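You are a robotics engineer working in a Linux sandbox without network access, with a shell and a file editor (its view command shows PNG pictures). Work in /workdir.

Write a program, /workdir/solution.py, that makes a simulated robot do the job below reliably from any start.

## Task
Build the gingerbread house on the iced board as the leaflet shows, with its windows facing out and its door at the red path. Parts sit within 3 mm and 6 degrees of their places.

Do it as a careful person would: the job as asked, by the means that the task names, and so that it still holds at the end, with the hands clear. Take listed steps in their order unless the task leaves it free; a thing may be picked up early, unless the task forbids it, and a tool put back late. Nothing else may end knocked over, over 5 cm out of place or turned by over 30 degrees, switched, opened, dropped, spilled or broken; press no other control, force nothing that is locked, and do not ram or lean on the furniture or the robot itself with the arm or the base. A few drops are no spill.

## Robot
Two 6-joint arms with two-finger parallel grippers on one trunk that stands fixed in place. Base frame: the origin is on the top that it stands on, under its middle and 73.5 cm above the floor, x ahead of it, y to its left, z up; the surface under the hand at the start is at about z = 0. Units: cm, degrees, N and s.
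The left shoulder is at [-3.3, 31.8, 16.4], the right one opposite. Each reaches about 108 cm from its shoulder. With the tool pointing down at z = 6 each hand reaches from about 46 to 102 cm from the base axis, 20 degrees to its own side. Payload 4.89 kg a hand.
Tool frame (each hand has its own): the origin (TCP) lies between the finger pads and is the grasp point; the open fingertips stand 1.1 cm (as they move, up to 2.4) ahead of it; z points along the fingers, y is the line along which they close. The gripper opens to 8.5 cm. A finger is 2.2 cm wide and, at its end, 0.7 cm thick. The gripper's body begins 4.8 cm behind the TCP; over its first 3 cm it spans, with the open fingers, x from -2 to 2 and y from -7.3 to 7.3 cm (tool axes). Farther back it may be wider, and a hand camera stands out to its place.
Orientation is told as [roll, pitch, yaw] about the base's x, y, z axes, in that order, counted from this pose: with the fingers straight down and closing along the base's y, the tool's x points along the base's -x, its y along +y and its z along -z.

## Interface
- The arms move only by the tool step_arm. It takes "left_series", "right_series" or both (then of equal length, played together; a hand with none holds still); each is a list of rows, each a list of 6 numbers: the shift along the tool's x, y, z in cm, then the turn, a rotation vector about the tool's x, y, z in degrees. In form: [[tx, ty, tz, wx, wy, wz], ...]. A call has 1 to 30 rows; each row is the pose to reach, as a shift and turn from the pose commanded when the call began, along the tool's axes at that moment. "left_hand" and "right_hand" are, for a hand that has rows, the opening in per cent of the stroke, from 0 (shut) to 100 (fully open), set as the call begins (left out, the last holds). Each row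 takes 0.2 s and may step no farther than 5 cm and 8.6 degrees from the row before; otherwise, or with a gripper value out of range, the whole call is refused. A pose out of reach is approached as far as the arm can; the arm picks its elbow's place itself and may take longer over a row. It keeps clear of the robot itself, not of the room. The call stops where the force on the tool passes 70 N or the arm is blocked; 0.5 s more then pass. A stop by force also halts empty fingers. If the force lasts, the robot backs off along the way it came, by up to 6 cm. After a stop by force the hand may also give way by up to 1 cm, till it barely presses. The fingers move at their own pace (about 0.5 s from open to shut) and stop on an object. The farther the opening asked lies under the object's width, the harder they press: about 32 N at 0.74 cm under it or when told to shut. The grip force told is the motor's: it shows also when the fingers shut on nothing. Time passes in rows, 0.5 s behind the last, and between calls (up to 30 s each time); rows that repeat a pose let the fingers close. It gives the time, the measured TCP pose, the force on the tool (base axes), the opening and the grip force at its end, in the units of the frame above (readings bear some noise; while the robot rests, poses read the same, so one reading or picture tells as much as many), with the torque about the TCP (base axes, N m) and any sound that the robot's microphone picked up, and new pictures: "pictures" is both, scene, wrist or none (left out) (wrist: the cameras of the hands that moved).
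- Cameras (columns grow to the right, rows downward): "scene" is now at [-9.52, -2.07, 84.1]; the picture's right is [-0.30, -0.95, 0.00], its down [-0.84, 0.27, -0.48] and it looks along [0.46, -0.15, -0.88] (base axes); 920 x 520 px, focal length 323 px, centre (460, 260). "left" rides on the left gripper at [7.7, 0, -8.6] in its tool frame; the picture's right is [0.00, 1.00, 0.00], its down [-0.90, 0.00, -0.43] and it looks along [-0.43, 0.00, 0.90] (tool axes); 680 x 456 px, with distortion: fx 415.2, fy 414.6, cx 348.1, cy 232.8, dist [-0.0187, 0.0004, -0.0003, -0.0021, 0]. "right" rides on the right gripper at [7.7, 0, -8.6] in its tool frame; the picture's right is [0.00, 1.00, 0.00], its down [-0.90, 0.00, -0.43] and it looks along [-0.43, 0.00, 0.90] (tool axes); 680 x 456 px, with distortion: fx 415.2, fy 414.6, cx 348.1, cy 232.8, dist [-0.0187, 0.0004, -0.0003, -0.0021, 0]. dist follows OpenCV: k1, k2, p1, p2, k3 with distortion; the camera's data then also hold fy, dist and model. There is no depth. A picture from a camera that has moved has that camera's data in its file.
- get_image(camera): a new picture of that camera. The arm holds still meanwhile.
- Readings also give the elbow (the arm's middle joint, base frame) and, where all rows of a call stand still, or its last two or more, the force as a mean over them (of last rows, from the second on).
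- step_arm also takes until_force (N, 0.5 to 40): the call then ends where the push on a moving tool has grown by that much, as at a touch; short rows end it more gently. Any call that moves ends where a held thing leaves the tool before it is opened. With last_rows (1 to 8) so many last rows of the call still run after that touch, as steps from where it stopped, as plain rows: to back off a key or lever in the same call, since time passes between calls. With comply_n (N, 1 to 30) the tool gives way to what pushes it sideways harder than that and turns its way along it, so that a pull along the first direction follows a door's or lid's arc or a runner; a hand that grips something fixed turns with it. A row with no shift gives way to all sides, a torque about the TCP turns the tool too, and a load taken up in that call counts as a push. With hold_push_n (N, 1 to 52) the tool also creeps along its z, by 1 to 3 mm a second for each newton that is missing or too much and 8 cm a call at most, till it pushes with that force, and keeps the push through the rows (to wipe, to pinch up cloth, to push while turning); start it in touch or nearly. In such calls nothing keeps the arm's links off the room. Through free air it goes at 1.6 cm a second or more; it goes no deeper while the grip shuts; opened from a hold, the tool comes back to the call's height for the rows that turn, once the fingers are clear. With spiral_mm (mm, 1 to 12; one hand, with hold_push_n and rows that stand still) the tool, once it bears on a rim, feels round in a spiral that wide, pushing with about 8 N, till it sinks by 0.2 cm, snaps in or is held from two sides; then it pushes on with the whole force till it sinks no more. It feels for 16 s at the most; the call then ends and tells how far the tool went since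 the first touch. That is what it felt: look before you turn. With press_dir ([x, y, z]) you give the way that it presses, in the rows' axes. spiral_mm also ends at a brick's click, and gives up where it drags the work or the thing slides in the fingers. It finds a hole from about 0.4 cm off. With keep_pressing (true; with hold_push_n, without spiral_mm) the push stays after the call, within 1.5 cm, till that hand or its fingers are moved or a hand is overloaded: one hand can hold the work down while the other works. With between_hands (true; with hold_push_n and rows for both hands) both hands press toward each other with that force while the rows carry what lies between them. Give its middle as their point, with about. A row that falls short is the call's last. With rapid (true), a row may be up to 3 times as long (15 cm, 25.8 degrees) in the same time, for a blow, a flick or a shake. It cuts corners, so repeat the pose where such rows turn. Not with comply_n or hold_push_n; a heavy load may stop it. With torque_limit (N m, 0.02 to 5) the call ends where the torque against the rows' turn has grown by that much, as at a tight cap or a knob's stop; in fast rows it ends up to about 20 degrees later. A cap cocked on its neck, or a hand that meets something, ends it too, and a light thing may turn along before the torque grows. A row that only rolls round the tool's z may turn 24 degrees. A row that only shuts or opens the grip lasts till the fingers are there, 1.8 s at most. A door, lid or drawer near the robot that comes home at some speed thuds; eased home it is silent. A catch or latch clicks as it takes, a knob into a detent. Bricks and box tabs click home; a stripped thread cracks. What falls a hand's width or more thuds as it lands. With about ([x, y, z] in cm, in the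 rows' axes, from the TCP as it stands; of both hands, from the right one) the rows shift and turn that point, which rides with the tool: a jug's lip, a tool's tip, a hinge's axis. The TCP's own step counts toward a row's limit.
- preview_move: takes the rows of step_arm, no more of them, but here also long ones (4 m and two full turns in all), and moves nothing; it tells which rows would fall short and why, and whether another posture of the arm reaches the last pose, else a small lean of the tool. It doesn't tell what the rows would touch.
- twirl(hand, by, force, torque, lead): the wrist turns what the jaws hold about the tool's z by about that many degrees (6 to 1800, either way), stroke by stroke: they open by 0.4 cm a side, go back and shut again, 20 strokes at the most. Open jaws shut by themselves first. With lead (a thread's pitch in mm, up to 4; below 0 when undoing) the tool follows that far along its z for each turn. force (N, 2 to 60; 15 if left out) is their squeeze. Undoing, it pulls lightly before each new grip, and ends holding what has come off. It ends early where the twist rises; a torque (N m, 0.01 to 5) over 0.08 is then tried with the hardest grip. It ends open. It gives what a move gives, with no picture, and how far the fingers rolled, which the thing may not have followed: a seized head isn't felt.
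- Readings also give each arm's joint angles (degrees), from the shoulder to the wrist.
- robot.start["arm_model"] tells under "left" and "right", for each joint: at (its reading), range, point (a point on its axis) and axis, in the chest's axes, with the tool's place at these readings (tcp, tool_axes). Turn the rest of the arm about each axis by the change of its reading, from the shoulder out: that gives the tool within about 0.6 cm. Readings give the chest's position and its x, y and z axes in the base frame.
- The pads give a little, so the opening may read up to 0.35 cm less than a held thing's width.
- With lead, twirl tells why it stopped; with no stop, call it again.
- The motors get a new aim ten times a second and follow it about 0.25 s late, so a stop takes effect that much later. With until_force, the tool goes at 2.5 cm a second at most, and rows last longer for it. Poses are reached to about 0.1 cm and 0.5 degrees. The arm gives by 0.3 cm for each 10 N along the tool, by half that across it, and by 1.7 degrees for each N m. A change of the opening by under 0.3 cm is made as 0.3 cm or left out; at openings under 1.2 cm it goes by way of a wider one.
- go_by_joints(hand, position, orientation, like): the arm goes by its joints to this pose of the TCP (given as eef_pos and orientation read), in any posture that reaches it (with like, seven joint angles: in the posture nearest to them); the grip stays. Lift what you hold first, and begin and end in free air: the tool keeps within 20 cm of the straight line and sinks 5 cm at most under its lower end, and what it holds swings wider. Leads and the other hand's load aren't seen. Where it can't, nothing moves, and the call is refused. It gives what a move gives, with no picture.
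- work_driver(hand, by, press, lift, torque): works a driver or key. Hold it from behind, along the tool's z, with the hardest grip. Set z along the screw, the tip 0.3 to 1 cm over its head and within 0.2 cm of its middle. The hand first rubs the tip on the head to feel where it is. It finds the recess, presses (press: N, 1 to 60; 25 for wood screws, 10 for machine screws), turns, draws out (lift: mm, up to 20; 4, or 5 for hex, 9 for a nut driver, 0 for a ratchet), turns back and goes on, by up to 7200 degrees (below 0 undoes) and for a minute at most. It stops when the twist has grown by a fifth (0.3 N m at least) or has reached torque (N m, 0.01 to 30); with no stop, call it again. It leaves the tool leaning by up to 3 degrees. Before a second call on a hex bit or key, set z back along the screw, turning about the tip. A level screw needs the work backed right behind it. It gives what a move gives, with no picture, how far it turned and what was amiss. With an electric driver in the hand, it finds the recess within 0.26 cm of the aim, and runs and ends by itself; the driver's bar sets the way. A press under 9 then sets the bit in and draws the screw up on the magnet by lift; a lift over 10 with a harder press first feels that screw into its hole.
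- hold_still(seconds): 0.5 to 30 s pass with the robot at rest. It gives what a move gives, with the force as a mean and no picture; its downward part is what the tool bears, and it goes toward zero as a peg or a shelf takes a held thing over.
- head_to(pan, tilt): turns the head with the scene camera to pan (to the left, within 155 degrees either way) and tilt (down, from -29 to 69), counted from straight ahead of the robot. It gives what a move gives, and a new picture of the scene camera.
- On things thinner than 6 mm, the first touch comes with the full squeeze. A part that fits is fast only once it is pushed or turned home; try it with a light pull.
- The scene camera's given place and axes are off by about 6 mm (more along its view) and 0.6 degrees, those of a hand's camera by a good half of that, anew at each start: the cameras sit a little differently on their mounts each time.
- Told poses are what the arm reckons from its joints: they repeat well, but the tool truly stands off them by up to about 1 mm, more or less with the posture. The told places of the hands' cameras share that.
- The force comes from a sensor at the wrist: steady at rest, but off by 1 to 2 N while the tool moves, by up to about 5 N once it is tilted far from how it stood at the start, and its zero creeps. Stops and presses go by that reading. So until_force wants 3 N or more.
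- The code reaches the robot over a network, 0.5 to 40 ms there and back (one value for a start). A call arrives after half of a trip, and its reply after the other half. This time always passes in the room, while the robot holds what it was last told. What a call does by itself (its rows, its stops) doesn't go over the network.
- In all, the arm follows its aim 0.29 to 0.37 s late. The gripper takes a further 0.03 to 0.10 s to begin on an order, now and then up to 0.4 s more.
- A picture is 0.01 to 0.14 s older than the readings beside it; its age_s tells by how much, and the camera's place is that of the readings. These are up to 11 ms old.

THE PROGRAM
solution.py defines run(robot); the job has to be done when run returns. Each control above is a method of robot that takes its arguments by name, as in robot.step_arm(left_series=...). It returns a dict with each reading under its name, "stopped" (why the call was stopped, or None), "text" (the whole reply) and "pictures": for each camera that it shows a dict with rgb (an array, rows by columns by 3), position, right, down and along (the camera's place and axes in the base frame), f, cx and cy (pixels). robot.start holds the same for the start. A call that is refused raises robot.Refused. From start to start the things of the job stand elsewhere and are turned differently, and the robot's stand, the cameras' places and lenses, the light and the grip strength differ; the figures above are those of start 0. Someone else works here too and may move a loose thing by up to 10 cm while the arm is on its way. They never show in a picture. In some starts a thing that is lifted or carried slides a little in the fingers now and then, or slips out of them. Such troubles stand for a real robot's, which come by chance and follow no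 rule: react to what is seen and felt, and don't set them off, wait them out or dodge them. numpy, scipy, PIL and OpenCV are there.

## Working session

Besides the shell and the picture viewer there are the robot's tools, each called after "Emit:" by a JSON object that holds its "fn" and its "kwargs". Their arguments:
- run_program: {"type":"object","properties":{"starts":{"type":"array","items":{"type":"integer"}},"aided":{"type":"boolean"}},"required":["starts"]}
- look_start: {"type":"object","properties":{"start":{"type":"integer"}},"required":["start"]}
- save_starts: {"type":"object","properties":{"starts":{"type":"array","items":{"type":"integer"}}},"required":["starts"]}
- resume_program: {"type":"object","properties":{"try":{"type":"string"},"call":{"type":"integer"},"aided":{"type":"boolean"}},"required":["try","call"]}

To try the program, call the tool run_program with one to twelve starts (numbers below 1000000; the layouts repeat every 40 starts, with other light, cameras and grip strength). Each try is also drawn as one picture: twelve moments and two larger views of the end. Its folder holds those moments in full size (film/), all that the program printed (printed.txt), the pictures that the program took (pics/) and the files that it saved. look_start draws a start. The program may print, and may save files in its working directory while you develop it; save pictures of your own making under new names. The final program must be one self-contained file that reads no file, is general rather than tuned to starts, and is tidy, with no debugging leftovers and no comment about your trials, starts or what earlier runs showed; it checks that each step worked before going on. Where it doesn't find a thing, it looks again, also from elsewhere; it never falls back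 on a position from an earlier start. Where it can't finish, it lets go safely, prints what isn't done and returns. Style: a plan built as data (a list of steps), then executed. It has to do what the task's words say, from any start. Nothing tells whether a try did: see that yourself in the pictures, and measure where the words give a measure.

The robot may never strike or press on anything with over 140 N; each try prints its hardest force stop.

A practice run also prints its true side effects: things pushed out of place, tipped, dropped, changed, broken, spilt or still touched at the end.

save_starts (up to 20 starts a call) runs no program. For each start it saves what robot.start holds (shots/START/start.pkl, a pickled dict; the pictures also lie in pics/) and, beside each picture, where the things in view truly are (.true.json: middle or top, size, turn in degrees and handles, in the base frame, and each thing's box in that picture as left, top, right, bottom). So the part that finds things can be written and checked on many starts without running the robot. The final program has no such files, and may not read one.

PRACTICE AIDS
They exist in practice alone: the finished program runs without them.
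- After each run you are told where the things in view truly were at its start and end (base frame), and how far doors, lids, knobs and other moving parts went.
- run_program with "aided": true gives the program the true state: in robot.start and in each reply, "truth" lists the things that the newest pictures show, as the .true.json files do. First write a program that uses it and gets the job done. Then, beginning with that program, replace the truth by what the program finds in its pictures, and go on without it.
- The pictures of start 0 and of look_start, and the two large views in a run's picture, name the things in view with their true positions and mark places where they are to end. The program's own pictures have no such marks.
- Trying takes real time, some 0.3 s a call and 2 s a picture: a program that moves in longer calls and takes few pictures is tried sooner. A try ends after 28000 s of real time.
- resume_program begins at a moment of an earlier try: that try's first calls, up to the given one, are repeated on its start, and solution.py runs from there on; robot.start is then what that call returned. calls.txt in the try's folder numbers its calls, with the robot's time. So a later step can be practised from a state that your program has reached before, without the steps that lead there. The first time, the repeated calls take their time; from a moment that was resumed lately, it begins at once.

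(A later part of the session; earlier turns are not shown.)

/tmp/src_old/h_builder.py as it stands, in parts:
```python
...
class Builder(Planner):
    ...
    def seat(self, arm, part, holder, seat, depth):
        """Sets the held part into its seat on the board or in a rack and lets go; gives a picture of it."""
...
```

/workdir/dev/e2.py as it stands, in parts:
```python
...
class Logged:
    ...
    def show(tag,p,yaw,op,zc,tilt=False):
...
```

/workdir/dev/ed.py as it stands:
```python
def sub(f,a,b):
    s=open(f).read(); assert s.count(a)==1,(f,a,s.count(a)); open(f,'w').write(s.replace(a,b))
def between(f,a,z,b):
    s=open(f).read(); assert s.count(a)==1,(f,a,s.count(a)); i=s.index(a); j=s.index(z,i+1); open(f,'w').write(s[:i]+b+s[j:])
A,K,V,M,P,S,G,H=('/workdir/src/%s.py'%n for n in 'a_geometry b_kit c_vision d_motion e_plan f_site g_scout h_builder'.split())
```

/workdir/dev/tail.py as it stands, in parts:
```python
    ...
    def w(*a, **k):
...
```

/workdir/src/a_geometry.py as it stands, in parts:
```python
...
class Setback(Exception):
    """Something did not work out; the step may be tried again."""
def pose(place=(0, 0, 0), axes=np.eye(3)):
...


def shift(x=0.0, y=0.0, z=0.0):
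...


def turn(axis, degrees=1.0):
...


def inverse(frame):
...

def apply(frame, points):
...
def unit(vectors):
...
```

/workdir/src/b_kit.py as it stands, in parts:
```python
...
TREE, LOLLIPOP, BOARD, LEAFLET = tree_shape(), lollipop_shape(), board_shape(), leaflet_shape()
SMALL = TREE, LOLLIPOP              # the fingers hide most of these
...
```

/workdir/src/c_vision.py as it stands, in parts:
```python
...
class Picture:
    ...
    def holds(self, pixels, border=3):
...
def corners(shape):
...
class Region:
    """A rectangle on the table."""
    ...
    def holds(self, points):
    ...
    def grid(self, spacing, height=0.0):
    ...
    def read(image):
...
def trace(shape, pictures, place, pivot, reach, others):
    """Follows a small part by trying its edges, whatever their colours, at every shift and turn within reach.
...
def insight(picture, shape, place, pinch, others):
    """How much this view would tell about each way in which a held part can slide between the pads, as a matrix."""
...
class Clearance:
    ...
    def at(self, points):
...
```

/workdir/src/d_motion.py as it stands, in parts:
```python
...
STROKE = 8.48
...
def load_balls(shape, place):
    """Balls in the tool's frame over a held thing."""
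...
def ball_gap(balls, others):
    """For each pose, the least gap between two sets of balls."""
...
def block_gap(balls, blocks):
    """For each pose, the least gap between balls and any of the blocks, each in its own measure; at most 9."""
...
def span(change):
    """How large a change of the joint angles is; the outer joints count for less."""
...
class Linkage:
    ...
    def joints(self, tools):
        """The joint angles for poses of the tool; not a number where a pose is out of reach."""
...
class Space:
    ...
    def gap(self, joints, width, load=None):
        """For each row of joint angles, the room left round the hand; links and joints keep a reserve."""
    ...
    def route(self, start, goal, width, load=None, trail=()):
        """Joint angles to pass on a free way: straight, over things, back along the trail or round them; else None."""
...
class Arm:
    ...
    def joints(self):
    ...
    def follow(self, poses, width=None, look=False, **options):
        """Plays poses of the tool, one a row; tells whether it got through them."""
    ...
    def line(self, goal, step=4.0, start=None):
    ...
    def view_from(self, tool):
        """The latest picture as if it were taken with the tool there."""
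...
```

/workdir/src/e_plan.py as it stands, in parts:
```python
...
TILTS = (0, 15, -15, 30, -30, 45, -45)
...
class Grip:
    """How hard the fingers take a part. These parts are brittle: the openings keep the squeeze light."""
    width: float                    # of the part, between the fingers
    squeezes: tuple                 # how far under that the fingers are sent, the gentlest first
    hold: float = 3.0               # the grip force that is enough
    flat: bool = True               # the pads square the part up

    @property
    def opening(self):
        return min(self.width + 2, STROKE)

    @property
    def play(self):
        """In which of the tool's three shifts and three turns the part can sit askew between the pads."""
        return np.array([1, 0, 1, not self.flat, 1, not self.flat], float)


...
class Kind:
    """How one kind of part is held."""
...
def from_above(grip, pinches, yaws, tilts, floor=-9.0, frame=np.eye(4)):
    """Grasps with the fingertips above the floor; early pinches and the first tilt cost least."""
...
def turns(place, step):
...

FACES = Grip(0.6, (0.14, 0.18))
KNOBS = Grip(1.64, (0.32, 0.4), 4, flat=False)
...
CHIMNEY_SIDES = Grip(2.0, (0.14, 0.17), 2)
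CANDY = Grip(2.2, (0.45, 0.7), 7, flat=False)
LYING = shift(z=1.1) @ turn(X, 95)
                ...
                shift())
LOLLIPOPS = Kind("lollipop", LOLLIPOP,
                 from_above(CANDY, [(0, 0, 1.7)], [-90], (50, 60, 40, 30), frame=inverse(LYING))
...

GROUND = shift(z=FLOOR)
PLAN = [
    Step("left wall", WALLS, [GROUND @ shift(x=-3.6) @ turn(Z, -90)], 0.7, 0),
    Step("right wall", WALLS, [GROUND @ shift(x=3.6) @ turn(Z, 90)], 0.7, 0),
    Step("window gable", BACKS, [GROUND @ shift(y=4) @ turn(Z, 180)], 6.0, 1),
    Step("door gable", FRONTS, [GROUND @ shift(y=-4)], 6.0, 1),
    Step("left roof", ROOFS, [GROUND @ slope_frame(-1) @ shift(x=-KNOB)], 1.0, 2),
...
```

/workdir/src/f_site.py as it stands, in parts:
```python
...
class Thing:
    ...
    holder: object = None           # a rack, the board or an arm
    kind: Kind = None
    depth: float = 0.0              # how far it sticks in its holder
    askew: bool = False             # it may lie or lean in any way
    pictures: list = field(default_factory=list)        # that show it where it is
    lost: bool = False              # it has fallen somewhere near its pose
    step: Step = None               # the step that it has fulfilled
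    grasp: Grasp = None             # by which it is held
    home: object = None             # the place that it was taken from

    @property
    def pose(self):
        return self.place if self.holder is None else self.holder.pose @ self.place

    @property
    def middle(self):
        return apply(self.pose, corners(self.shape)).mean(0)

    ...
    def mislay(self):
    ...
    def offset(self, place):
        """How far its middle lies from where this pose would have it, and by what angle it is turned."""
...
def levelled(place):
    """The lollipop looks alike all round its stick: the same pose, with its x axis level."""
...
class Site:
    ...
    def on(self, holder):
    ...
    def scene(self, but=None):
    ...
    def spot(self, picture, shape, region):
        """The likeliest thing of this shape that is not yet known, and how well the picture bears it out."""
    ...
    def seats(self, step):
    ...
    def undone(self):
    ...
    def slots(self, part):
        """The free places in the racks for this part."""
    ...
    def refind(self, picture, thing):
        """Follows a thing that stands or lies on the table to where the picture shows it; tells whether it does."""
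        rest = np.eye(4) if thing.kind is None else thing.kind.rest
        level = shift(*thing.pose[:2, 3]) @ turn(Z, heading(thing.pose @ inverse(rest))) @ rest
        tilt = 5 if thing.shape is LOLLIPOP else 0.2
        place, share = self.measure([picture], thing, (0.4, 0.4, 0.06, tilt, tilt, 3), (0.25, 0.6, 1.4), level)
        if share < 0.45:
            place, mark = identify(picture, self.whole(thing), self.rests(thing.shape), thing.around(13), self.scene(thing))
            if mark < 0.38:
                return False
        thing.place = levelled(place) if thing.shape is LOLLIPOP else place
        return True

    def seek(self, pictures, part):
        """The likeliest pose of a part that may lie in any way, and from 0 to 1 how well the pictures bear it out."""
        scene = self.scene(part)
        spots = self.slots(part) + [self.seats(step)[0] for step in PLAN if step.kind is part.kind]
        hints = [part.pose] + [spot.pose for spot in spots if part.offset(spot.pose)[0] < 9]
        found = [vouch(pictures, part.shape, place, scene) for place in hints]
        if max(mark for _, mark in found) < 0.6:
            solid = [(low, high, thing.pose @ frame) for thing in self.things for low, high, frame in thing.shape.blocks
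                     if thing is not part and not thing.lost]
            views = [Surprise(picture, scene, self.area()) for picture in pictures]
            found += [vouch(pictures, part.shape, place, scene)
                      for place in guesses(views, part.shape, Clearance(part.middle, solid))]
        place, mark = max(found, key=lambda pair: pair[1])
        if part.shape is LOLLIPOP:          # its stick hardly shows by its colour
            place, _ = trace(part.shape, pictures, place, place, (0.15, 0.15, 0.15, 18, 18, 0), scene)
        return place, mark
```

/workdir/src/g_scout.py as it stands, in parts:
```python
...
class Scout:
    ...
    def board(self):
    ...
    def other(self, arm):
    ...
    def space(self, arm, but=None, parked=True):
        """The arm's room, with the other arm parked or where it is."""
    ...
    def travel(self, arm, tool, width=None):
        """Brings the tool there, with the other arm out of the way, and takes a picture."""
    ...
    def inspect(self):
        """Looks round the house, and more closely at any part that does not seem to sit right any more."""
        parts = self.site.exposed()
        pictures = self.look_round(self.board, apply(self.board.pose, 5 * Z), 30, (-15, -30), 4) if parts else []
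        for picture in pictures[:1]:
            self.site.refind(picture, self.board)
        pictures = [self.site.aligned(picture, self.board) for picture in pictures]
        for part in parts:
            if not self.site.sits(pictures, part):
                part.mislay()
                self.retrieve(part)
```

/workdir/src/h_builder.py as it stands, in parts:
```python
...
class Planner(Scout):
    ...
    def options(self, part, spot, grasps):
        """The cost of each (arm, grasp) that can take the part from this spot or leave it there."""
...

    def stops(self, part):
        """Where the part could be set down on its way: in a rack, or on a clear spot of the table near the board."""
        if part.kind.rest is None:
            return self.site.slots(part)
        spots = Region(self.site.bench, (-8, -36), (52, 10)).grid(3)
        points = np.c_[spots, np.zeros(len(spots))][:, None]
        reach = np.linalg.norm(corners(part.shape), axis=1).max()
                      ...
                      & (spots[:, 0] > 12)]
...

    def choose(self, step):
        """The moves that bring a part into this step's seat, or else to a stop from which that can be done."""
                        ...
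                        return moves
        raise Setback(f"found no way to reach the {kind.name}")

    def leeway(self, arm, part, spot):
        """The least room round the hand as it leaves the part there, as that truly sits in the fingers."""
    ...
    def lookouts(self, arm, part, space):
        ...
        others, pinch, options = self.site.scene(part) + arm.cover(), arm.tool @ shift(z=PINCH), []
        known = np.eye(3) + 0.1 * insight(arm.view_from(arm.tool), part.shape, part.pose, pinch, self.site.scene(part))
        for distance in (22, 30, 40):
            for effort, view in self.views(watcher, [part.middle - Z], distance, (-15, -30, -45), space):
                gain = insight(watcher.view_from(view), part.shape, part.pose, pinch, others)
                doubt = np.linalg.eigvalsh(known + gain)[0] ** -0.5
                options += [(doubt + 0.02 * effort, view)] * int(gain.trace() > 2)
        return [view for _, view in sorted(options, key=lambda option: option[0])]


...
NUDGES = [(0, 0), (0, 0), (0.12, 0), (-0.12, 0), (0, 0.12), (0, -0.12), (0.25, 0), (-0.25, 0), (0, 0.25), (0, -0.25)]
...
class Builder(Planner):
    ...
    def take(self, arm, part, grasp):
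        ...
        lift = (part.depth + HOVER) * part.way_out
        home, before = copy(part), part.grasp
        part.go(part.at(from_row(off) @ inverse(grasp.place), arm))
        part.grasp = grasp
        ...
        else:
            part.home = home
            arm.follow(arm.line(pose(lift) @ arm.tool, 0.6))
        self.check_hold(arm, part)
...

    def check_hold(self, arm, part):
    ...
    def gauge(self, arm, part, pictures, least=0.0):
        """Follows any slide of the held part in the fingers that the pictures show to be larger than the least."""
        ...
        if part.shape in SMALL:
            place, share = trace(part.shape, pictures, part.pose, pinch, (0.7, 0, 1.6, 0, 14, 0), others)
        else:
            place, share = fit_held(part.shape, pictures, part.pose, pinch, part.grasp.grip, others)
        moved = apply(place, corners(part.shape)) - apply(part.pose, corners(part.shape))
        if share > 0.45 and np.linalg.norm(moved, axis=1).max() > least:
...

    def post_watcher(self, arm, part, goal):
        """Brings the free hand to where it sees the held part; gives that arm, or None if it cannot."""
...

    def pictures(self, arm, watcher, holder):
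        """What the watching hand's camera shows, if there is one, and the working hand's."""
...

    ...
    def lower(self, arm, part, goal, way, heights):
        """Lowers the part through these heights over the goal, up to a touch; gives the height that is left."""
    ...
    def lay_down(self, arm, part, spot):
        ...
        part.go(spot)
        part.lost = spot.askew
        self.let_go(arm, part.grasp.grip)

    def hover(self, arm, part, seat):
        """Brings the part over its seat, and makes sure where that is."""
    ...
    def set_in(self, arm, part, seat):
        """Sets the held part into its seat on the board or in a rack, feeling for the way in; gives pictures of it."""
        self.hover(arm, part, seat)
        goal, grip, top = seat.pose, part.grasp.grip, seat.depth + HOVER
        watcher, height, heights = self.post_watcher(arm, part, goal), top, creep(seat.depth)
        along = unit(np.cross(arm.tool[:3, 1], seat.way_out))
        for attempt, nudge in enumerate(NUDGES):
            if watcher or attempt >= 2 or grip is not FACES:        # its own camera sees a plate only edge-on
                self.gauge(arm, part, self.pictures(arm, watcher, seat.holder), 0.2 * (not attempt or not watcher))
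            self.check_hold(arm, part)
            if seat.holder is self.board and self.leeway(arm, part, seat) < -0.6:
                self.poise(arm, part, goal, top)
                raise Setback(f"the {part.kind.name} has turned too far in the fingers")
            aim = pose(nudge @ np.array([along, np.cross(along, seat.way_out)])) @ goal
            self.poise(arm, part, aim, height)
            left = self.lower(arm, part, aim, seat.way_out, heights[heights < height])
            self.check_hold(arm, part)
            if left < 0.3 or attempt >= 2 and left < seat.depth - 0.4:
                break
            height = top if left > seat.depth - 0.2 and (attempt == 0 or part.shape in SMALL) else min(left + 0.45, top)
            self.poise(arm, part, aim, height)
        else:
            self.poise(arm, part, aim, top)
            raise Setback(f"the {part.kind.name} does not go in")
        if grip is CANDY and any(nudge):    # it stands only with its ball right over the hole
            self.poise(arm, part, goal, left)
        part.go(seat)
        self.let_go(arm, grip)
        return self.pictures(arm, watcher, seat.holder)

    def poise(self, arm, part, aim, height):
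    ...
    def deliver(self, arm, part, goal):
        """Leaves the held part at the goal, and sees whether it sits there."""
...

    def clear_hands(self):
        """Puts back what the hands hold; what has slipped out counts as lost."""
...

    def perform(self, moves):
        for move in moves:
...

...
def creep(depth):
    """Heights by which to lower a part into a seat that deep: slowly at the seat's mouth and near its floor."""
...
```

View /tmp/a.png

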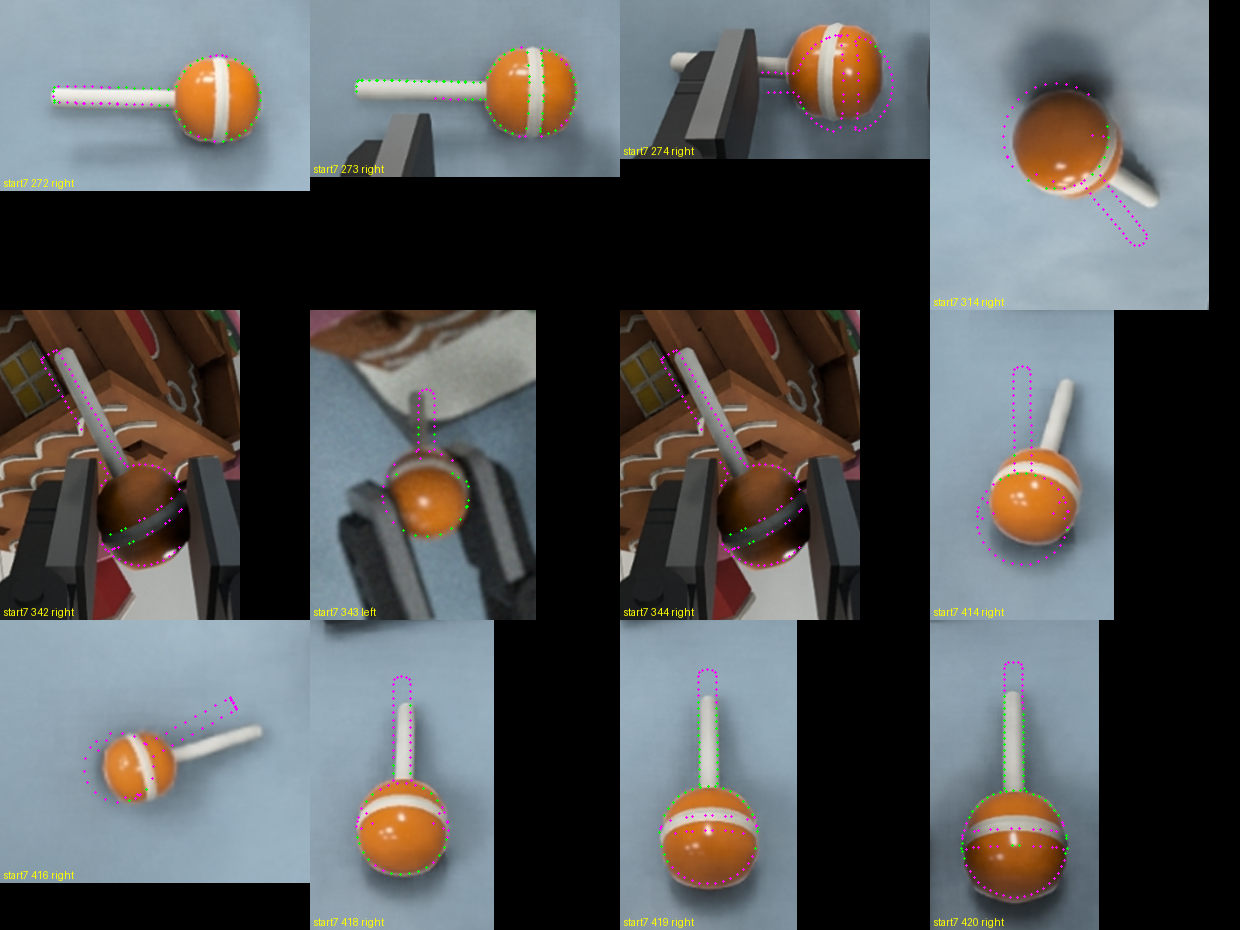

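```bash
cd /workdir && cat dev/lk.py dev/plan.py; sed -n '/^def fit_held/,/^def crests/p' src/c_vision.py
```

```text
# best watcher views per layout for chosen steps: number of border points and doubt
import sys; A=sys.argv[1:]; sys.argv=sys.argv[:1]; __name__='x'
exec(open('/workdir/dev/plan.py').read())
_lo=Planner.lookouts; RES=[]
def lo(self,arm,part,*a):
    V=_lo(self,arm,part,*a); w=self.other(arm); pinch=arm.tool@shift(z=PINCH); o=self.site.scene(part)+arm.cover(); r='-'
    sp=a[0]
    for i,v in enumerate(V[:9:2]):
        if sp.route(w.joints,w.linkage.joints(v)[0],STROKE):
            g=insight(w.view_from(v),part.shape,part.pose,pinch,o); r=f"{'*'*i}{len(borders(w.view_from(v),part.shape,part.pose,o,part.shape in SMALL)[0])}/{np.linalg.eigvalsh(np.eye(3)+g)[0]**-.5:.2f}"; break
    RES.append(f'{arm.side[0]}{r}'); return V
Planner.lookouts=lo
for n in map(int,A[1:]):
    b=world(n); RES.clear(); t0=time.process_time()
    for st in PLAN:
        if [p for p in b.site.all(st.kind.shape) if p.step is None]: play(b,st,any(k in st.name for k in A[0].split(',')))
    print(n,f'h{heading(b.board.pose):.0f}',' '.join(RES),f'{time.process_time()-t0:.0f}s',flush=True)
exec(open('/workdir/dev/lib.py').read())
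class FakeRobot:
    def __init__(s,n): s.start=pickle.load(open(f'/workdir/shots/{n}/start.pkl','rb'))
def set_arm(b,arm,q):
    T=arm.linkage.chain(q)[0][0]; b.link.state[arm.side+'_eef_pos']=T[:3,3]; b.link.state[arm.side+'_orientation']=Rotation.from_matrix(T[:3,:3]@DOWN).as_euler('xyz',degrees=True)
def world(n):
    b=Builder(FakeRobot(n)); T=start_truth(n); S=b.site
    extra=json.load(open('/workdir/dev/layouts.json')) if os.path.exists('/workdir/dev/layouts.json') else {}
    T=extra.get(str(n),T)
    w=min([t['centre'] for t in T if t['name']=='gingerbread wall']); S.bench=shift(w[0]+9,w[1])@turn(Z,-90)
    for sh,P in ((PLATE_RACK,S.bench),(TREE_RACK,shift(w[0]+20,w[1]-47)@turn(Z,-90))): S.add(Thing(sh,P))
    for t in T:
        sh=SH.get(t['name']); kind=next((s.kind for s in PLAN if s.kind.shape is sh),None)
        if sh is LOLLIPOP:
            P=turn(Z,t['yaw'])@kind.rest; S.things.append(Thing(sh,shift(*t['centre'][:2])@pose(P[:3,2]*[1.6,1.6,0])@P,None,kind))
        elif sh in(BOARD,LEAFLET,ROOF,WAFER,CHIMNEY): S.things.append(Thing(sh,tpose(t),None,kind))
    if not S.all(LEAFLET): S.things.append(Thing(LEAFLET,S.bench@shift(22,24)))
    for a in b.arms:
        set_arm(b,a,PARKED[a.side]); a.calibrated=True
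    return b
def tilt(T): return np.degrees(np.arccos(np.clip(-T[2,2],-1,1)))
def play(b,st,watch=True):
    out=[]
    for k in range(3):
        try: moves=b.choose(st)
        except Setback as e: out.append('FAIL:'+st.name); break
        for m in moves:
            G=m.grasp.place; o=b.other(m.arm); final=m.goal.holder is b.board
            if m is moves[0]: set_arm(b,o,PARKED[o.side])
            q=m.arm.linkage.joints([m.part.pose@G@shift(z=-7.5),(pose((m.part.depth+HOVER)*m.part.way_out) if m is moves[0] else shift())@m.part.pose@G,(pose((m.goal.depth+HOVER)*m.goal.way_out) if m is moves[-1] else shift())@m.goal.pose@G,m.goal.pose@G@shift(z=-7.5)])
            r='' if b.space(m.arm,None,False).route(m.arm.joints,q[0],m.grasp.grip.opening) else 'NOROUTE1'
            t0=tilt(m.part.pose@G); set_arm(b,o,PARKED[o.side])
            r+='' if b.space(m.arm,m.part).route(q[1],q[2],m.grasp.grip.width,load_balls(m.part.shape,inverse(G))) else 'NOROUTE2'
            set_arm(b,m.arm,q[2]); b.link.state[m.arm.side+'_grip_width']=m.grasp.grip.width; m.part.go(m.part.at(inverse(G),m.arm))
            if final and watch:
                V=b.lookouts(m.arm,m.part,b.watch_room(m.arm,m.part,m.goal.pose))
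                if not V: r+='!BLIND'
                else: r+=''
            out.append(f"{'' if final else 'STAGE' if m is moves[-1] else f'RELAY{m.goal.middle.round()}'}{m.arm.side[0]}{m.cost:.1f}/{t0:.0f}{r}")
        set_arm(b,m.arm,q[3]); m.part.go(m.goal); m.part.step=st if final else None
        if final: break
    return out
if __name__=='__main__':
  for n in map(int,sys.argv[1:]):
    b=world(n); out=[]; t0=time.process_time()
    for st in PLAN: out+=play(b,st) if [p for p in b.site.all(st.kind.shape) if p.step is None] else ['-']
    print(n,f'{time.process_time()-t0:.0f}s',' '.join(out),flush=True)
def fit_held(shape, pictures, place, pinch, grip, others):
    """A held part's pose after any slide between the pads, and the share of its borders that bear that out."""
    doubt = np.maximum(grip.play * [0.3, 0, 0.4, 3, 5, 3], 0.06)
    rest, thinned = inverse(pinch) @ place, 0.07 / grip.width          # the pads make it look thinner

    def fit_from(start):
        def layout(row):
            squeezed = from_row(start + row[:6]) @ np.diag([1, 1 - thinned + row[6], 1, 1])
            return [(pinch @ squeezed @ rest, each.camera) for each in pictures]

        fit = fit_views(shape, pictures, layout, [*doubt, 0.02 + 0.5 * thinned], 0.6, others)
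        return pinch @ from_row((start + fit.values[:6]) * grip.play) @ rest, fit.share

    best = fit_from(np.zeros(6))
    for z, pitch in ((0.7, 0), (1.4, 0), (0.3, 9), (0.3, -9), (-0.6, 0)) if best[1] < 0.75 else ():
        slid, share = fit_from(np.array([0, 0, z, 0, pitch, 0]))
        best = (slid, share) if share > best[1] + 0.05 else best
    return best


def crests(picture):
```

```bash
cd /workdir && (python dev/lk.py wall,gable,roof,wafer,chim,tree,lolli 7 9 24 31 3 > /tmp/l1.txt 2>&1 & python dev/lk.py wall,gable,roof,wafer,chim,tree,lolli 8 29 39 12 15 > /tmp/l2.txt 2>&1; wait); cat /tmp/l1.txt /tmp/l2.txt
```

```text
7 h-88 l- r96/0.39 r75/0.50 r75/0.45 r23/0.52 r115/0.19 l- l31/0.83 r33/0.69 r7/1.00 29s
9 h-89 r96/0.38 r88/0.49 r76/0.49 r72/0.46 r48/0.58 r110/0.17 r22/0.94 r30/0.72 r2/1.00 r27/0.81 9s
24 h-89 l101/0.25 r72/0.36 r74/0.49 r77/0.46 r21/0.54 l53/0.22 r25/0.95 r40/0.64 r9/1.00 7s
31 h-90 r123/0.28 r76/0.49 r77/0.48 r70/0.45 r50/0.58 r94/0.33 r62/0.24 r8/0.76 r24/0.82 r3/1.00 r26/0.98 10s
3 h-91 l103/0.25 l101/0.32 l146/0.34 l109/0.32 l119/0.17 l- l59/0.24 l13/0.77 l40/0.58 l44/0.55 r18/0.49 53s
8 h-92 l122/0.26 r86/0.32 r73/0.50 r49/0.46 r21/0.55 r116/0.19 l54/0.22 r13/0.65 r41/0.62 r29/0.75 10s
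29 h-90 l105/0.25 r74/0.38 r71/0.49 r48/0.47 r21/0.55 r101/0.17 l34/0.83 r40/0.58 r30/0.72 r53/0.66 11s
39 h-91 l96/0.25 r77/0.37 r77/0.48 r123/0.38 r44/0.61 l54/0.22 r25/0.95 r32/0.68 r18/1.00 r36/0.48 9s
12 h-86 l102/0.25 l94/0.29 l147/0.34 l111/0.32 l123/0.17 r106/0.18 l- l13/0.75 l40/0.58 r39/0.55 r37/0.92 40s
15 h-89 l117/0.26 l97/0.31 l146/0.34 l109/0.32 l119/0.17 l- l60/0.23 r13/0.64 r45/0.55 r43/0.55 35s
```

```bash
cd /workdir && cat dev/gset.py dev/gev.py; ls -la /tmp/*.pkl dev/*.pkl 2>/dev/null; ls runs | tr '\n' ' '; df -h . | tail -1
```

```text
# collects first-attempt gauge events of logged runs into dev/gset.pkl
exec(open('/workdir/dev/lib.py').read())
out=[]
for r in sorted(os.listdir('runs')):
    if not os.path.exists(f'runs/{r}/log.pkl') or int(r[:3])<14 or 22<int(r[:3])<34: continue
    try: R=Run(r)
    except Exception as e: continue
    for c in R.withpics():
        e=R.L[c]
        if 'things' not in e or 'bench' not in e or not e['stack'] or e['stack'][-1]!='post_watcher' or c+1 not in R.L or not R.L[c+1]['pics']: continue
        held=[t for t in e['things'] if t[2] in('left','right')]
        if not held: continue
        name,T,h=held[0]; cs=corners(SH[name]); mid=apply(T,(cs.min(0)+cs.max(0))/2)
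        near=[t for k in (c,c+1) for t in R.truth(k) if t['name']==name]
        t=min(near,key=lambda t:np.linalg.norm(t['centre']-mid)) if near else None
        tool=tool_of(e['state'],h)
        out.append(dict(run=r,c=c,L={k:R.L[k] for k in (c,c+1,c+2) if k in R.L},name=name,side=h,true=t,off=None if t is None else (t['centre']-mid)@tool[:3,:3],
             dt=None if t is None else t['tilt']-np.degrees(np.arccos(min(1,abs(T[2,2]))))))
pickle.dump(out,open('dev/gset.pkl','wb'))
for n in SH:
    E=[e for e in out if e['name']==n]
    if E: print(n,len(E),' | '.join(f"{e['run'][1:3]}s{e['run'][9:]}:{e['c']} {np.round(e['off'][[0,2]],2)} {e['dt']:.0f}" for e in E if e['true'] and (np.abs(e['off']).max()>.2 or abs(e['dt'])>2)))
# gev.py part [nperturb] : evaluates the gauge on dev/gset.pkl
exec(open('/workdir/dev/lib.py').read())
def event(e):
    R=Run.__new__(Run); R.L=e['L']; c=e['c']; b=restore(R,c+1); arm=b.arms[e['side']=='right']; w=b.other(arm); part=b.site.on(arm)[0]; part.grasp=part.kind.grasps[0]
    p,q=R.pic(c),R.pic(c+1); p.cover=p.cover+arm.cover()
    holder=min([t for t in b.site.things if t.shape in(BOARD,PLATE_RACK,TREE_RACK)],key=lambda t:np.linalg.norm(t.middle-part.middle))
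    seen,share=b.site.measure([p],holder,(0.15,0.15,0.12,0.15,0.15,0.3),(0.3,))
    if share>.42: p.camera=holder.pose@inverse(seen)@p.camera
    return b,arm,part,[p,q]
def foot(part,T): return apply(T,corners(part.shape)[:,2].min()*Z)
def err(arm,part,ref):
    A=arm.tool[:3,:3]; d=(foot(part,part.pose)-foot(part,ref)); r=to_row(inverse(arm.tool)@part.pose@inverse(ref)@arm.tool)
    return np.linalg.norm(d[:2]),d[2],r[4]
if os.environ.get("NG"): exec(open("/workdir/dev/"+os.environ["NG"]).read())
E=pickle.load(open('/workdir/dev/gset.pkl','rb'))
if __name__=='__main__':
  N=int(sys.argv[2]) if len(sys.argv)>2 else 3; rng=np.random.default_rng(1); allr=[]
  for e in [e for e in E if sys.argv[1] in e['name'] and not ('tree' in e['name'] and '13' in e['run'][4:] and e['c']>400)][::int(sys.argv[3]) if len(sys.argv)>3 else 1]:
    b,arm,part,pics=event(e); ref=part.pose; pinch=arm.tool@shift(z=PINCH); t=time.process_time()
    b.gauge(arm,part,pics); s='%.2f %5.2f %5.1f'%err(arm,part,ref); was=e['true'] and (np.abs(e['off']).max()>.2 or abs(e['dt'])>2)
    if e['true']:
        cs=corners(part.shape); m=lambda T:apply(T,(cs.min(0)+cs.max(0))/2); tl=lambda T:np.degrees(np.arccos(min(1,abs(T[2,2]))))
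        s+=' true-dr %s %.0f true-g %s %.0f'%(np.round(e['true']['centre']-m(ref),2),e['true']['tilt']-tl(ref),np.round(e['true']['centre']-m(part.pose),2),e['true']['tilt']-tl(part.pose))
    ref=part.pose if was or os.environ.get('SELF') else ref
    out=[]
    for k in range(N):
        row=[0,0,0,0,rng.choice([-8,8]),0] if k%2==0 else [0,0,0,0,0,0]
        P=pinch@from_row(row)@inverse(pinch)@ref
        if k%2 or k==2: P=pose(rng.uniform(.25,1.1)*unit(Z-arm.tool[:3,1]*arm.tool[2,1]))@P
        part.put(P); b.gauge(arm,part,pics); out.append(err(arm,part,ref))
    allr+=out
    print(f"{e['run'][1:3]}s{e['run'][9:]}:{e['c']}".ljust(10),s,'SLID' if was else '','|',' | '.join('%.2f %5.2f %5.1f'%o for o in out),'%.0fs'%((time.process_time()-t)/(N+1)),*(['%.0f/%d %.0f'%(d[0][1],d[0][2],d[1][1]) for d in DBG[-N-1:]] if 'DBG' in globals() else []),flush=True)
  a=np.abs(allr); print('perturbed: foot ok',(a[:,0]<.15).mean().round(2),'z ok',(a[:,1]<.15).mean().round(2),'pitch ok',(a[:,2]<2.5).mean().round(2))
-rw-r--r-- 1 agent agent      340 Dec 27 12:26 /tmp/cal0.pkl
-rw-r--r-- 1 agent agent      899 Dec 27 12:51 /tmp/m0.pkl
-rw-r--r-- 1 agent agent 81916987 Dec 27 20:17 dev/gset.pkl
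-rw-r--r-- 1 agent agent 86210545 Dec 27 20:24 dev/pset.pkl
003_start2 004_start0 005_start0 006_start1 006_start10 006_start15 006_start19 006_start26 007_start14 007_start21 007_start22 007_start25 007_start27 007_start6 008_start14 008_start19 009_start0 009_start11 009_start16 009_start31 009_start7 009_start9 010_start0 010_start14 010_start22 011_start0 012_start0 012_start1 012_start10 012_start11 012_start15 012_start3 012_start6 012_start8 013_start0 013_start1 013_start10 013_start11 013_start15 013_start3 013_start6 013_start8 014_start0 014_start1 014_start10 014_start13 014_start17 014_start20 014_start23 014_start3 014_start4 014_start5 014_start6 014_start8 015_start23 016_start23 017_start6 018_start11 019_start31 020_start1 020_start3 021_start1 022_start0 022_start13 022_start15 022_start3 022_start6 022_start8 023_start3 024_start3 025_start3 026_start3 027_start3 028_start6 029_start23 030_start6 031_start6 032_start6 033_start6 034_start13 034_start15 034_start3 034_start6 034_start7 034_start9 /dev/vda        252G  6.6G   75G   9% /
```

```bash
cd /workdir && python - <<'E'
exec(open('/workdir/dev/ed.py').read())
sub('/workdir/dev/lk.py',"g=insight(w.view_from(v),part.shape,part.pose,pinch,o); r=","g=insight(w.view_from(v),part.shape,part.pose,pinch,o)+0.1*insight(arm.view_from(arm.tool),part.shape,part.pose,pinch,self.site.scene(part)); r=")
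sub('/workdir/dev/lk.py',"if sp.route(w.joints,w.linkage.joints(v)[0],STROKE):","if True:")
E
(python dev/lk.py wall,gable,roof,wafer,chim,tree,lolli 7 9 24 31 3 0 1 2 4 5 > /tmp/l1.txt 2>&1 & python dev/lk.py wall,gable,roof,wafer,chim,tree,lolli 8 29 39 12 15 6 10 11 13 14 > /tmp/l2.txt 2>&1; wait); cat /tmp/l1.txt /tmp/l2.txt; sed -n '/^def vouch/,/^def [a-z]*_[a-z]/p' src/c_vision.py | head -30
```

```text
7 h-88 l95/0.35 r96/0.39 r75/0.49 r75/0.45 r23/0.36 r115/0.17 l- l31/0.20 r33/0.49 r7/0.62 7s
9 h-89 r96/0.37 r88/0.49 r76/0.49 r72/0.46 r48/0.39 r110/0.15 r22/0.25 r30/0.50 r2/0.63 r27/0.43 7s
24 h-89 l101/0.24 r72/0.35 r74/0.49 r77/0.46 r21/0.37 l53/0.19 r12/0.24 r40/0.51 r9/0.62 6s
31 h-90 r123/0.27 r76/0.48 r77/0.48 r70/0.45 r50/0.39 r94/0.16 r62/0.18 r8/0.30 r24/0.66 r3/0.63 r26/0.68 8s
3 h-91 l103/0.25 l101/0.31 l146/0.34 l109/0.31 l119/0.15 l71/0.32 l59/0.18 l13/0.24 l40/0.45 l44/0.43 r18/0.31 12s
0 h-90 l103/0.26 l95/0.30 l145/0.34 l109/0.31 l119/0.14 r121/0.16 r55/0.19 r12/0.24 r45/0.43 r45/0.43 r19/0.30 13s
1 h-90 l105/0.25 l96/0.30 l145/0.34 l108/0.31 l119/0.14 l39/0.30 l59/0.17 l13/0.24 l40/0.45 l45/0.43 10s
2 h91 l113/0.26 l119/0.32 l137/0.34 l146/0.32 r104/0.14 r58/0.26 l55/0.19 l19/0.31 l39/0.42 r45/0.45 r17/0.52 11s
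4 h-91 l115/0.25 l98/0.31 l146/0.34 l109/0.31 l120/0.14 r96/0.15 r52/0.19 r13/0.24 r40/0.45 r30/0.51 r17/0.31 13s
5 h-96 l103/0.24 l76/0.30 l143/0.33 l110/0.31 l133/0.15 l50/0.23 l55/0.17 l32/0.21 l38/0.45 l44/0.43 r20/0.25 12s
8 h-92 l122/0.26 r86/0.32 r73/0.49 r49/0.45 r21/0.36 r116/0.16 l54/0.19 r13/0.24 r41/0.50 r29/0.51 8s
29 h-90 l105/0.25 r74/0.38 r71/0.49 r48/0.46 r21/0.36 r101/0.15 l34/0.26 r40/0.47 r30/0.51 r53/0.34 9s
39 h-91 l96/0.24 r77/0.36 r77/0.48 r123/0.38 r44/0.34 l54/0.19 r25/0.31 r32/0.54 r18/0.58 r36/0.33 7s
12 h-86 l102/0.25 l94/0.29 l147/0.34 l111/0.32 l123/0.15 r106/0.15 l71/0.37 l13/0.24 l40/0.45 r39/0.42 r37/0.25 12s
15 h-89 l117/0.25 l97/0.30 l146/0.34 l109/0.31 l119/0.14 l53/0.22 l60/0.18 r13/0.24 r45/0.43 r43/0.43 10s
6 h-91 l103/0.24 l100/0.31 l146/0.34 l109/0.31 l120/0.14 r94/0.14 r58/0.18 r45/0.43 r45/0.43 10s
10 h-89 l110/0.25 l93/0.30 l146/0.34 l109/0.31 l118/0.15 l57/0.23 l60/0.18 l12/0.23 l40/0.47 l43/0.43 10s
11 h-176 l109/0.25 l110/0.32 l136/0.34 l146/0.32 l119/0.16 l129/0.15 l68/0.18 l10/0.23 l39/0.44 r39/0.42 r39/0.32 12s
13 h-94 l97/0.25 l77/0.30 l140/0.34 l111/0.31 l126/0.15 l75/0.29 l57/0.17 l17/0.24 l40/0.47 l44/0.43 r19/0.25 11s
14 h-92 l106/0.25 l99/0.31 l146/0.34 l80/0.31 l122/0.15 l58/0.17 r29/0.32 r44/0.45 r44/0.43 r38/0.30 9s
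def vouch(pictures, shape, place, scene):
    """Refines a pose in all six ways, and tells from 0 to 1 how well the pictures bear it out."""
    middle = pose(apply(place, corners(shape)).mean(0))
    place, fit = fit_pose(shape, pictures, place, (0.5, 0.5, 0.5, 6, 6, 6), 0.9, scene, middle)
    marks = [agreement(picture, *template(picture, shape, place, scene, 2500))[0] for picture in pictures]
    return place, fit.share * np.mean(sorted(marks)[-2:]) * min(1, 0.15 / fit.doubt[:3].max())
```

```bash
cd /workdir && python - <<'E'
exec(open('/workdir/dev/ed.py').read())
# --- grips
sub(P,'''    flat: bool = True               # the pads square the part up
''','''    flat: bool = True               # the pads square the part up
    blind: bool = False             # the hand's own camera cannot tell how the part sits between them
''')
sub(P,"FACES = Grip(0.6, (0.14, 0.18))","FACES = Grip(0.6, (0.14, 0.18), blind=True)")
sub(P,"CANDY = Grip(2.2, (0.45, 0.7), 7, flat=False)","CANDY = Grip(2.2, (0.45, 0.7), 7, flat=False, blind=True)")
between(P,'LOLLIPOPS = Kind(','GROUND = shift','''ACROSS_STICK = (-90, 90, -120, -60, 60, 120)
LOLLIPOPS = Kind("lollipop", LOLLIPOP,
                 from_above(CANDY, [(0, 0, 1.7)], ACROSS_STICK[:1], (50, 60, 40, 30), frame=inverse(LYING))
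                 + from_above(CANDY, [(0, 0, 1.7)], ACROSS_STICK, TILTS[:5], frame=inverse(LYING)),
                 from_above(CANDY, [(0, 0, 1.7)], ACROSS_STICK, TILTS + (60, -60, 72, -72), frame=inverse(LYING)), LYING)

''')
# --- site
sub(S,"[self.seats(step)[0] for step in PLAN if step.kind is part.kind]","[self.seats(step)[0] for step in self.undone() if step.kind is part.kind]")
sub(S,'''        thing.place = levelled(place) if thing.shape is LOLLIPOP else place
        return True
''','''        thing.place = levelled(self.stick([picture], thing, place)) if thing.shape is LOLLIPOP else place
        return True

    def stick(self, pictures, lollipop, place):
        """The lollipop's pose, set right by the edges of its stick, which hardly shows by its colour."""
        return trace(LOLLIPOP, pictures, place, place, (0.11, 0.11, 0.11, 18, 18, 0), self.scene(lollipop))[0]
''')
sub(S,'''        if part.shape is LOLLIPOP:          # its stick hardly shows by its colour
            place, _ = trace(part.shape, pictures, place, place, (0.15, 0.15, 0.15, 18, 18, 0), scene)
        return place, mark
''','''        return self.stick(pictures, part, place) if part.shape is LOLLIPOP else place, mark
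''')
# --- builder
sub(H,'''        known = np.eye(3) + 0.1 * insight(arm.view_from(arm.tool), part.shape, part.pose, pinch, self.site.scene(part))
''','''        own = insight(arm.view_from(arm.tool), part.shape, part.pose, pinch, self.site.scene(part))
''')
sub(H,'''                doubt = np.linalg.eigvalsh(known + gain)[0] ** -0.5
                options += [(doubt + 0.02 * effort, view)] * int(gain.trace() > 2)
        return [view for _, view in sorted(options, key=lambda option: option[0])]
''','''                alone, both = (np.linalg.eigvalsh(np.eye(3) + known)[0] ** -0.5 for known in (gain, gain + 0.1 * own))
                if alone < 0.75 or gain.trace() > 2 and not part.grasp.grip.blind:
                    options.append((both + 0.02 * effort, view))
        return [view for _, view in sorted(options, key=lambda option: option[0])]

    def showing(self, arm, part):
        """A pose of the tool in free air, nearby, with the held part's face toward the other arm; else None."""
        toward = unit((self.other(arm).linkage.shoulder - part.middle) * [1, 1, 0])
        tools = np.array([pose(part.middle + 16 * Z + nearer * toward) @ turn(Z, yaw) @ pose(-part.middle) @ arm.tool
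                          for nearer, yaw in product((12, 20, 28), range(-90, 91, 15))])
        joints = arm.linkage.joints(tools)
        free = self.space(arm, part).gap(joints, arm.width, load_balls(part.shape, part.place)) > 3
        marks = np.abs(tools[free, :3, 1] @ toward) - span(joints[free] - arm.joints) / 200
        return tools[free][marks.argmax()] if free.any() else None
''')
sub(H,'''            place, share = trace(part.shape, pictures, part.pose, pinch, (0.7, 0, 1.6, 0, 14, 0), others)
''','''            place, share = trace(part.shape, pictures, part.pose, pinch, (0.7, 0, 1.6, 0, 14, 0), others)
            if part.shape is LOLLIPOP:      # it turns every way between the pads
                place, share = trace(part.shape, pictures, place, place, (0.11, 0, 0.11, 12, 12, 0), others)
''')
sub(H,'''    def pictures(self, arm, watcher, holder):''','''    def show(self, arm, part, seat):
        """Holds the part out where the other hand's camera can tell how it sits in the fingers, and brings it back."""
        tool = self.showing(arm, part)
        if tool is not None:
            self.travel(arm, tool)
            watcher = self.post_watcher(arm, part, part.pose)
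            if watcher is not None:
                self.gauge(arm, part, self.pictures(arm, watcher, seat.holder), 0.2)
            self.hover(arm, part, seat)

    def pictures(self, arm, watcher, holder):''')
between(H,'''        self.hover(arm, part, seat)
        goal, grip, top''','''        if grip is CANDY and any(nudge):''','''        self.hover(arm, part, seat)
        watcher, grip = self.post_watcher(arm, part, seat.pose), part.grasp.grip
        if watcher is None and grip.blind:
            self.show(arm, part, seat)
        goal, heights = seat.pose, creep(seat.depth)
        along, height = unit(np.cross(arm.tool[:3, 1], seat.way_out)), heights[0]
        for attempt, nudge in enumerate(NUDGES):
            if watcher or not grip.blind:
                self.gauge(arm, part, self.pictures(arm, watcher, seat.holder), 0.2 * (not attempt or not watcher))
            self.check_hold(arm, part)
            if seat.holder is self.board and self.leeway(arm, part, seat) < -0.6:
                self.poise(arm, part, goal, heights[0])
                raise Setback(f"the {part.kind.name} has turned too far in the fingers")
            aim = pose(nudge @ np.array([along, np.cross(along, seat.way_out)])) @ goal
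            self.poise(arm, part, aim, height)
            left = self.lower(arm, part, aim, seat.way_out, heights[heights < height])
            self.check_hold(arm, part)
            if left < 0.3 or attempt >= 2 and left < seat.depth - 0.4:
                break
            if attempt == len(NUDGES) - 1 or attempt and left > seat.depth + 0.6:
                self.poise(arm, part, aim, heights[0])
                raise Setback(f"the {part.kind.name} does not go in")
            afresh = left > seat.depth - 0.2 and (attempt == 0 or watcher and part.shape in SMALL)
            height = heights[0] if afresh else min(left + 0.45, heights[0])
            self.poise(arm, part, aim, height)
''')
sub(H,"        part.lost = spot.askew\n","        part.lost = spot.askew or part.shape is LOLLIPOP          # that may roll\n")
E
grep -n "def lay_down" -A9 src/h_builder.py; cat dev/ed.py
```

```text
296:    def lay_down(self, arm, part, spot):
297-        self.travel(arm, shift(z=HOVER) @ spot.pose @ inverse(part.place))
298-        self.check_hold(arm, part)
299-        self.lower(arm, part, spot.pose, Z, creep(0.0))
300-        part.go(spot)
301-        part.lost = spot.askew or part.shape is LOLLIPOP          # that may roll
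302-        self.let_go(arm, part.grasp.grip)
303-
304-    def hover(self, arm, part, seat):
305-        """Brings the part over its seat, and makes sure where that is."""
def sub(f,a,b):
    s=open(f).read(); assert s.count(a)==1,(f,a,s.count(a)); open(f,'w').write(s.replace(a,b))
def between(f,a,z,b):
    s=open(f).read(); assert s.count(a)==1,(f,a,s.count(a)); i=s.index(a); j=s.index(z,i+1); open(f,'w').write(s[:i]+b+s[j:])
A,K,V,M,P,S,G,H=('/workdir/src/%s.py'%n for n in 'a_geometry b_kit c_vision d_motion e_plan f_site g_scout h_builder'.split())
```

```bash
cd /workdir && python - <<'E'
exec(open('/workdir/dev/ed.py').read())
sub(S,"levelled(self.stick([picture], thing, place))","levelled(self.stick([picture], thing, place)[0])")
sub(S,'''        """The lollipop's pose, set right by the edges of its stick, which hardly shows by its colour."""
        return trace(LOLLIPOP, pictures, place, place, (0.11, 0.11, 0.11, 18, 18, 0), self.scene(lollipop))[0]''',
'''        """Sets the lollipop's pose right by the edges of its stick, which hardly shows by its colour."""
        return trace(LOLLIPOP, pictures, place, place, (0.11, 0.11, 0.11, 18, 18, 0), self.scene(lollipop))''')
sub(S,"return self.stick(pictures, part, place) if part.shape","return self.stick(pictures, part, place)[0] if part.shape")
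sub(S,"    home: object = None             # the place that it was taken from\n","")
sub(H,"place, share = trace(part.shape, pictures, place, place, (0.11, 0, 0.11, 12, 12, 0), others)","place, share = self.site.stick(pictures, part, place)")
between(H,"    def stops(self, part):","    def choose(self, step):",'''    def clear_spots(self, part):
        """Frames on the table, turned every way, with room for the part; those between it and the board first."""
        spots = Region(self.site.bench, (-8, -36), (52, 10)).grid(3)
        points = np.c_[spots, np.zeros(len(spots))][:, None]
        reach = np.linalg.norm(corners(part.shape), axis=1).max()
        blocks = [(low - 9 * Z, high + 9 * Z, frame, 1) for low, high, frame, _ in self.space(self.arms[0], part).blocks]
        robot = np.vstack([self.space(arm).rest for arm in self.arms])
        spots = spots[(block_gap(points + [0, 0, 8, 0], blocks) > min(reach + 1.5, 8.5))
                      & (ball_gap(points, robot) > reach + 6) & (spots[:, 0] > 12)]
        order = np.argsort(np.linalg.norm(spots - (part.middle + self.board.middle) / 2, axis=1))
        return [place for spot in spots[order][:45:3] for place in turns(pose(spot), 45)]

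    def stops(self, part):
        """Where the part could be set down on its way: in a rack, or lying as it came."""
        if part.kind.rest is None:
            return self.site.slots(part)
        return [part.at(spot @ part.kind.rest) for spot in self.clear_spots(part)]

    def anywhere(self, part):
        """Where the part could be set down on the table just as it hangs."""
        foot = np.r_[part.middle[:2], apply(part.pose, corners(part.shape))[:, 2].min()]
        return [replace(part.at(spot @ pose(-foot) @ part.pose), askew=True) for spot in self.clear_spots(part)]

''')
sub(H,'''        raise Setback(f"found no way to reach the {kind.name}")''','''        for part in parts:
            part.lost = part.askew          # it may not lie as it seemed to
        raise Setback(f"found no way to reach the {kind.name}")''')
sub(H,"        home, before = copy(part), part.grasp\n","        before = part.grasp\n")
sub(H,"            part.home = home\n","")
between(H,"    def clear_hands(self):","    def perform(self, moves):",'''    def put_aside(self, arm, part, places):
        """Leaves the held part at the handiest of these places."""
        places = [place for place in places if self.leeway(arm, part, place) > 0.3]
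        if places:
            self.deliver(arm, part, min(places[:24], key=lambda place: part.offset(place.pose)[1]))

    def clear_hands(self):
        """Puts back what the hands hold; what has slipped out counts as lost."""
        for arm, part in [(arm, part) for arm in self.arms for part in self.site.on(arm)]:
            proper = part.kind.rest is not None or part.grasp in part.kind.grasps
            for places in [self.stops] * (2 * proper) + [self.anywhere]:
                with suppress(Setback):
                    if part.holder is arm and arm.holds(part.grasp.grip):
                        self.put_aside(arm, part, places(part))
            if part.holder is arm and arm.holds(part.grasp.grip):
                raise Setback(f"found no place to put the {part.kind.name} down")
            if part.holder is arm:
                part.mislay()
                arm.follow(arm.line(shift(z=8) @ arm.tool, 1.0))

''')
E
python dev/gset.py; NG= python dev/gev.py lolli 2 2>&1 | cut -c1-170
```

```text
gingerbread wall 25 22s15:51 [0.02 0.56] -0 | 22s15:89 [0.15 0.16] 4 | 22s3:37 [-0.04  0.55] -0 | 34s13:57 [0.07 0.21] 2 | 34s7:60 [-0.13  0.17] 3 | 34s9:58 [-0.05  0.2 ] 4
door gable 13 22s15:129 [0.04 0.2 ] -1 | 34s6:92 [0.08 0.44] -0
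window gable 13 34s7:80 [0.02 0.43] -0
gingerbread roof 24 34s3:169 [-0.02  0.26] -1 | 34s3:191 [0.3  0.25] 2
pink ridge wafer 10 
red chimney 10 
biscuit tree 40 22s13:355 [-0.05 -0.04] 4 | 22s13:531 [ 0.36 -0.41] 6 | 22s13:792 [-0.21  0.12] 6 | 22s13:812 [-0.05  0.27] 2 | 22s13:963 [ 0.21 -0.18] 3 | 22s3:232 [-0.02  1.45] -0 | 22s6:202 [-0.05  0.17] 3 | 34s6:259 [-0.    0.35] -0
orange lollipop 11 21s1:266 [-0.07 -0.09] 3 | 22s8:330 [-0.15  0.26] 7 | 34s7:343 [-0.01 -0.01] 3 | 34s7:438 [-0.09 -0.01] 4
21s1:266   0.02  0.10   0.9 true-dr [ 0.02 -0.03  0.11] 3 true-g [ 0.01 -0.07  0.  ] 2 SLID | 0.01 -0.00   0.1 | 0.00 -0.00  -0.0 5s
22s0:319   0.20  0.04   2.7 true-dr [ 0.02 -0.07  0.01] 2 true-g [-0.05 -0.02 -0.03] -1  | 0.18  0.04   2.4 | 0.21  0.04   3.0 5s
22s3:266   0.03 -0.01   0.9 true-dr [-0.03 -0.   -0.  ] 1 true-g [-0.04 -0.06  0.  ] 0  | 0.03 -0.01   1.1 | 0.04  0.01   0.8 5s
22s3:344   0.07  0.01   3.1 true-dr [0.06 0.01 0.09] 2 true-g [ 0.07 -0.08  0.08] -1  | 0.09  0.02   3.0 | 0.08  0.02   3.0 5s
22s6:311   0.12  0.07   0.8 true-dr [0.05 0.02 0.12] 1 true-g [0.09 0.1  0.05] 0  | 0.09  0.08   0.4 | 0.12  0.07   0.8 4s
22s6:393   0.19  0.06  -2.0 true-dr [ 0.   -0.05  0.08] -0 true-g [ 0.02 -0.15  0.02] -2  | 0.17  0.05  -1.7 | 0.19  0.05  -1.5 5s
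22s8:330   0.50 -0.07  -7.4 true-dr [0.12 0.28 0.02] 7 true-g [0.07 0.13 0.11] -0 SLID | 0.01  0.01  -0.6 | 0.02 -0.00  -0.3 5s
34s13:287  0.09 -0.00  -2.4 true-dr [-0.02  0.1   0.01] 1 true-g [-0.01  0.14  0.02] -1  | 0.08 -0.02  -2.3 | 0.08 -0.01  -2.5 4s
34s6:315   0.08 -0.01  -1.2 true-dr [ 0.01 -0.02  0.01] 1 true-g [ 0.   -0.03  0.02] -0  | 0.07 -0.02  -0.9 | 0.08 -0.03  -0.9 5s
34s7:343   0.30  0.06  -0.9 true-dr [-0.02  0.01  0.03] 3 true-g [ 0.08 -0.04 -0.03] -1 SLID | 0.02  0.00  -0.3 | 0.03  0.01  -0.2 5s
34s7:438   0.27  0.10  -4.1 true-dr [-0.04  0.07  0.07] 4 true-g [-0.02 -0.01 -0.03] 0 SLID | 0.01 -0.00   0.1 | 0.02  0.00  -0.0 5s
perturbed: foot ok 0.82 z ok 1.0 pitch ok 0.82
```

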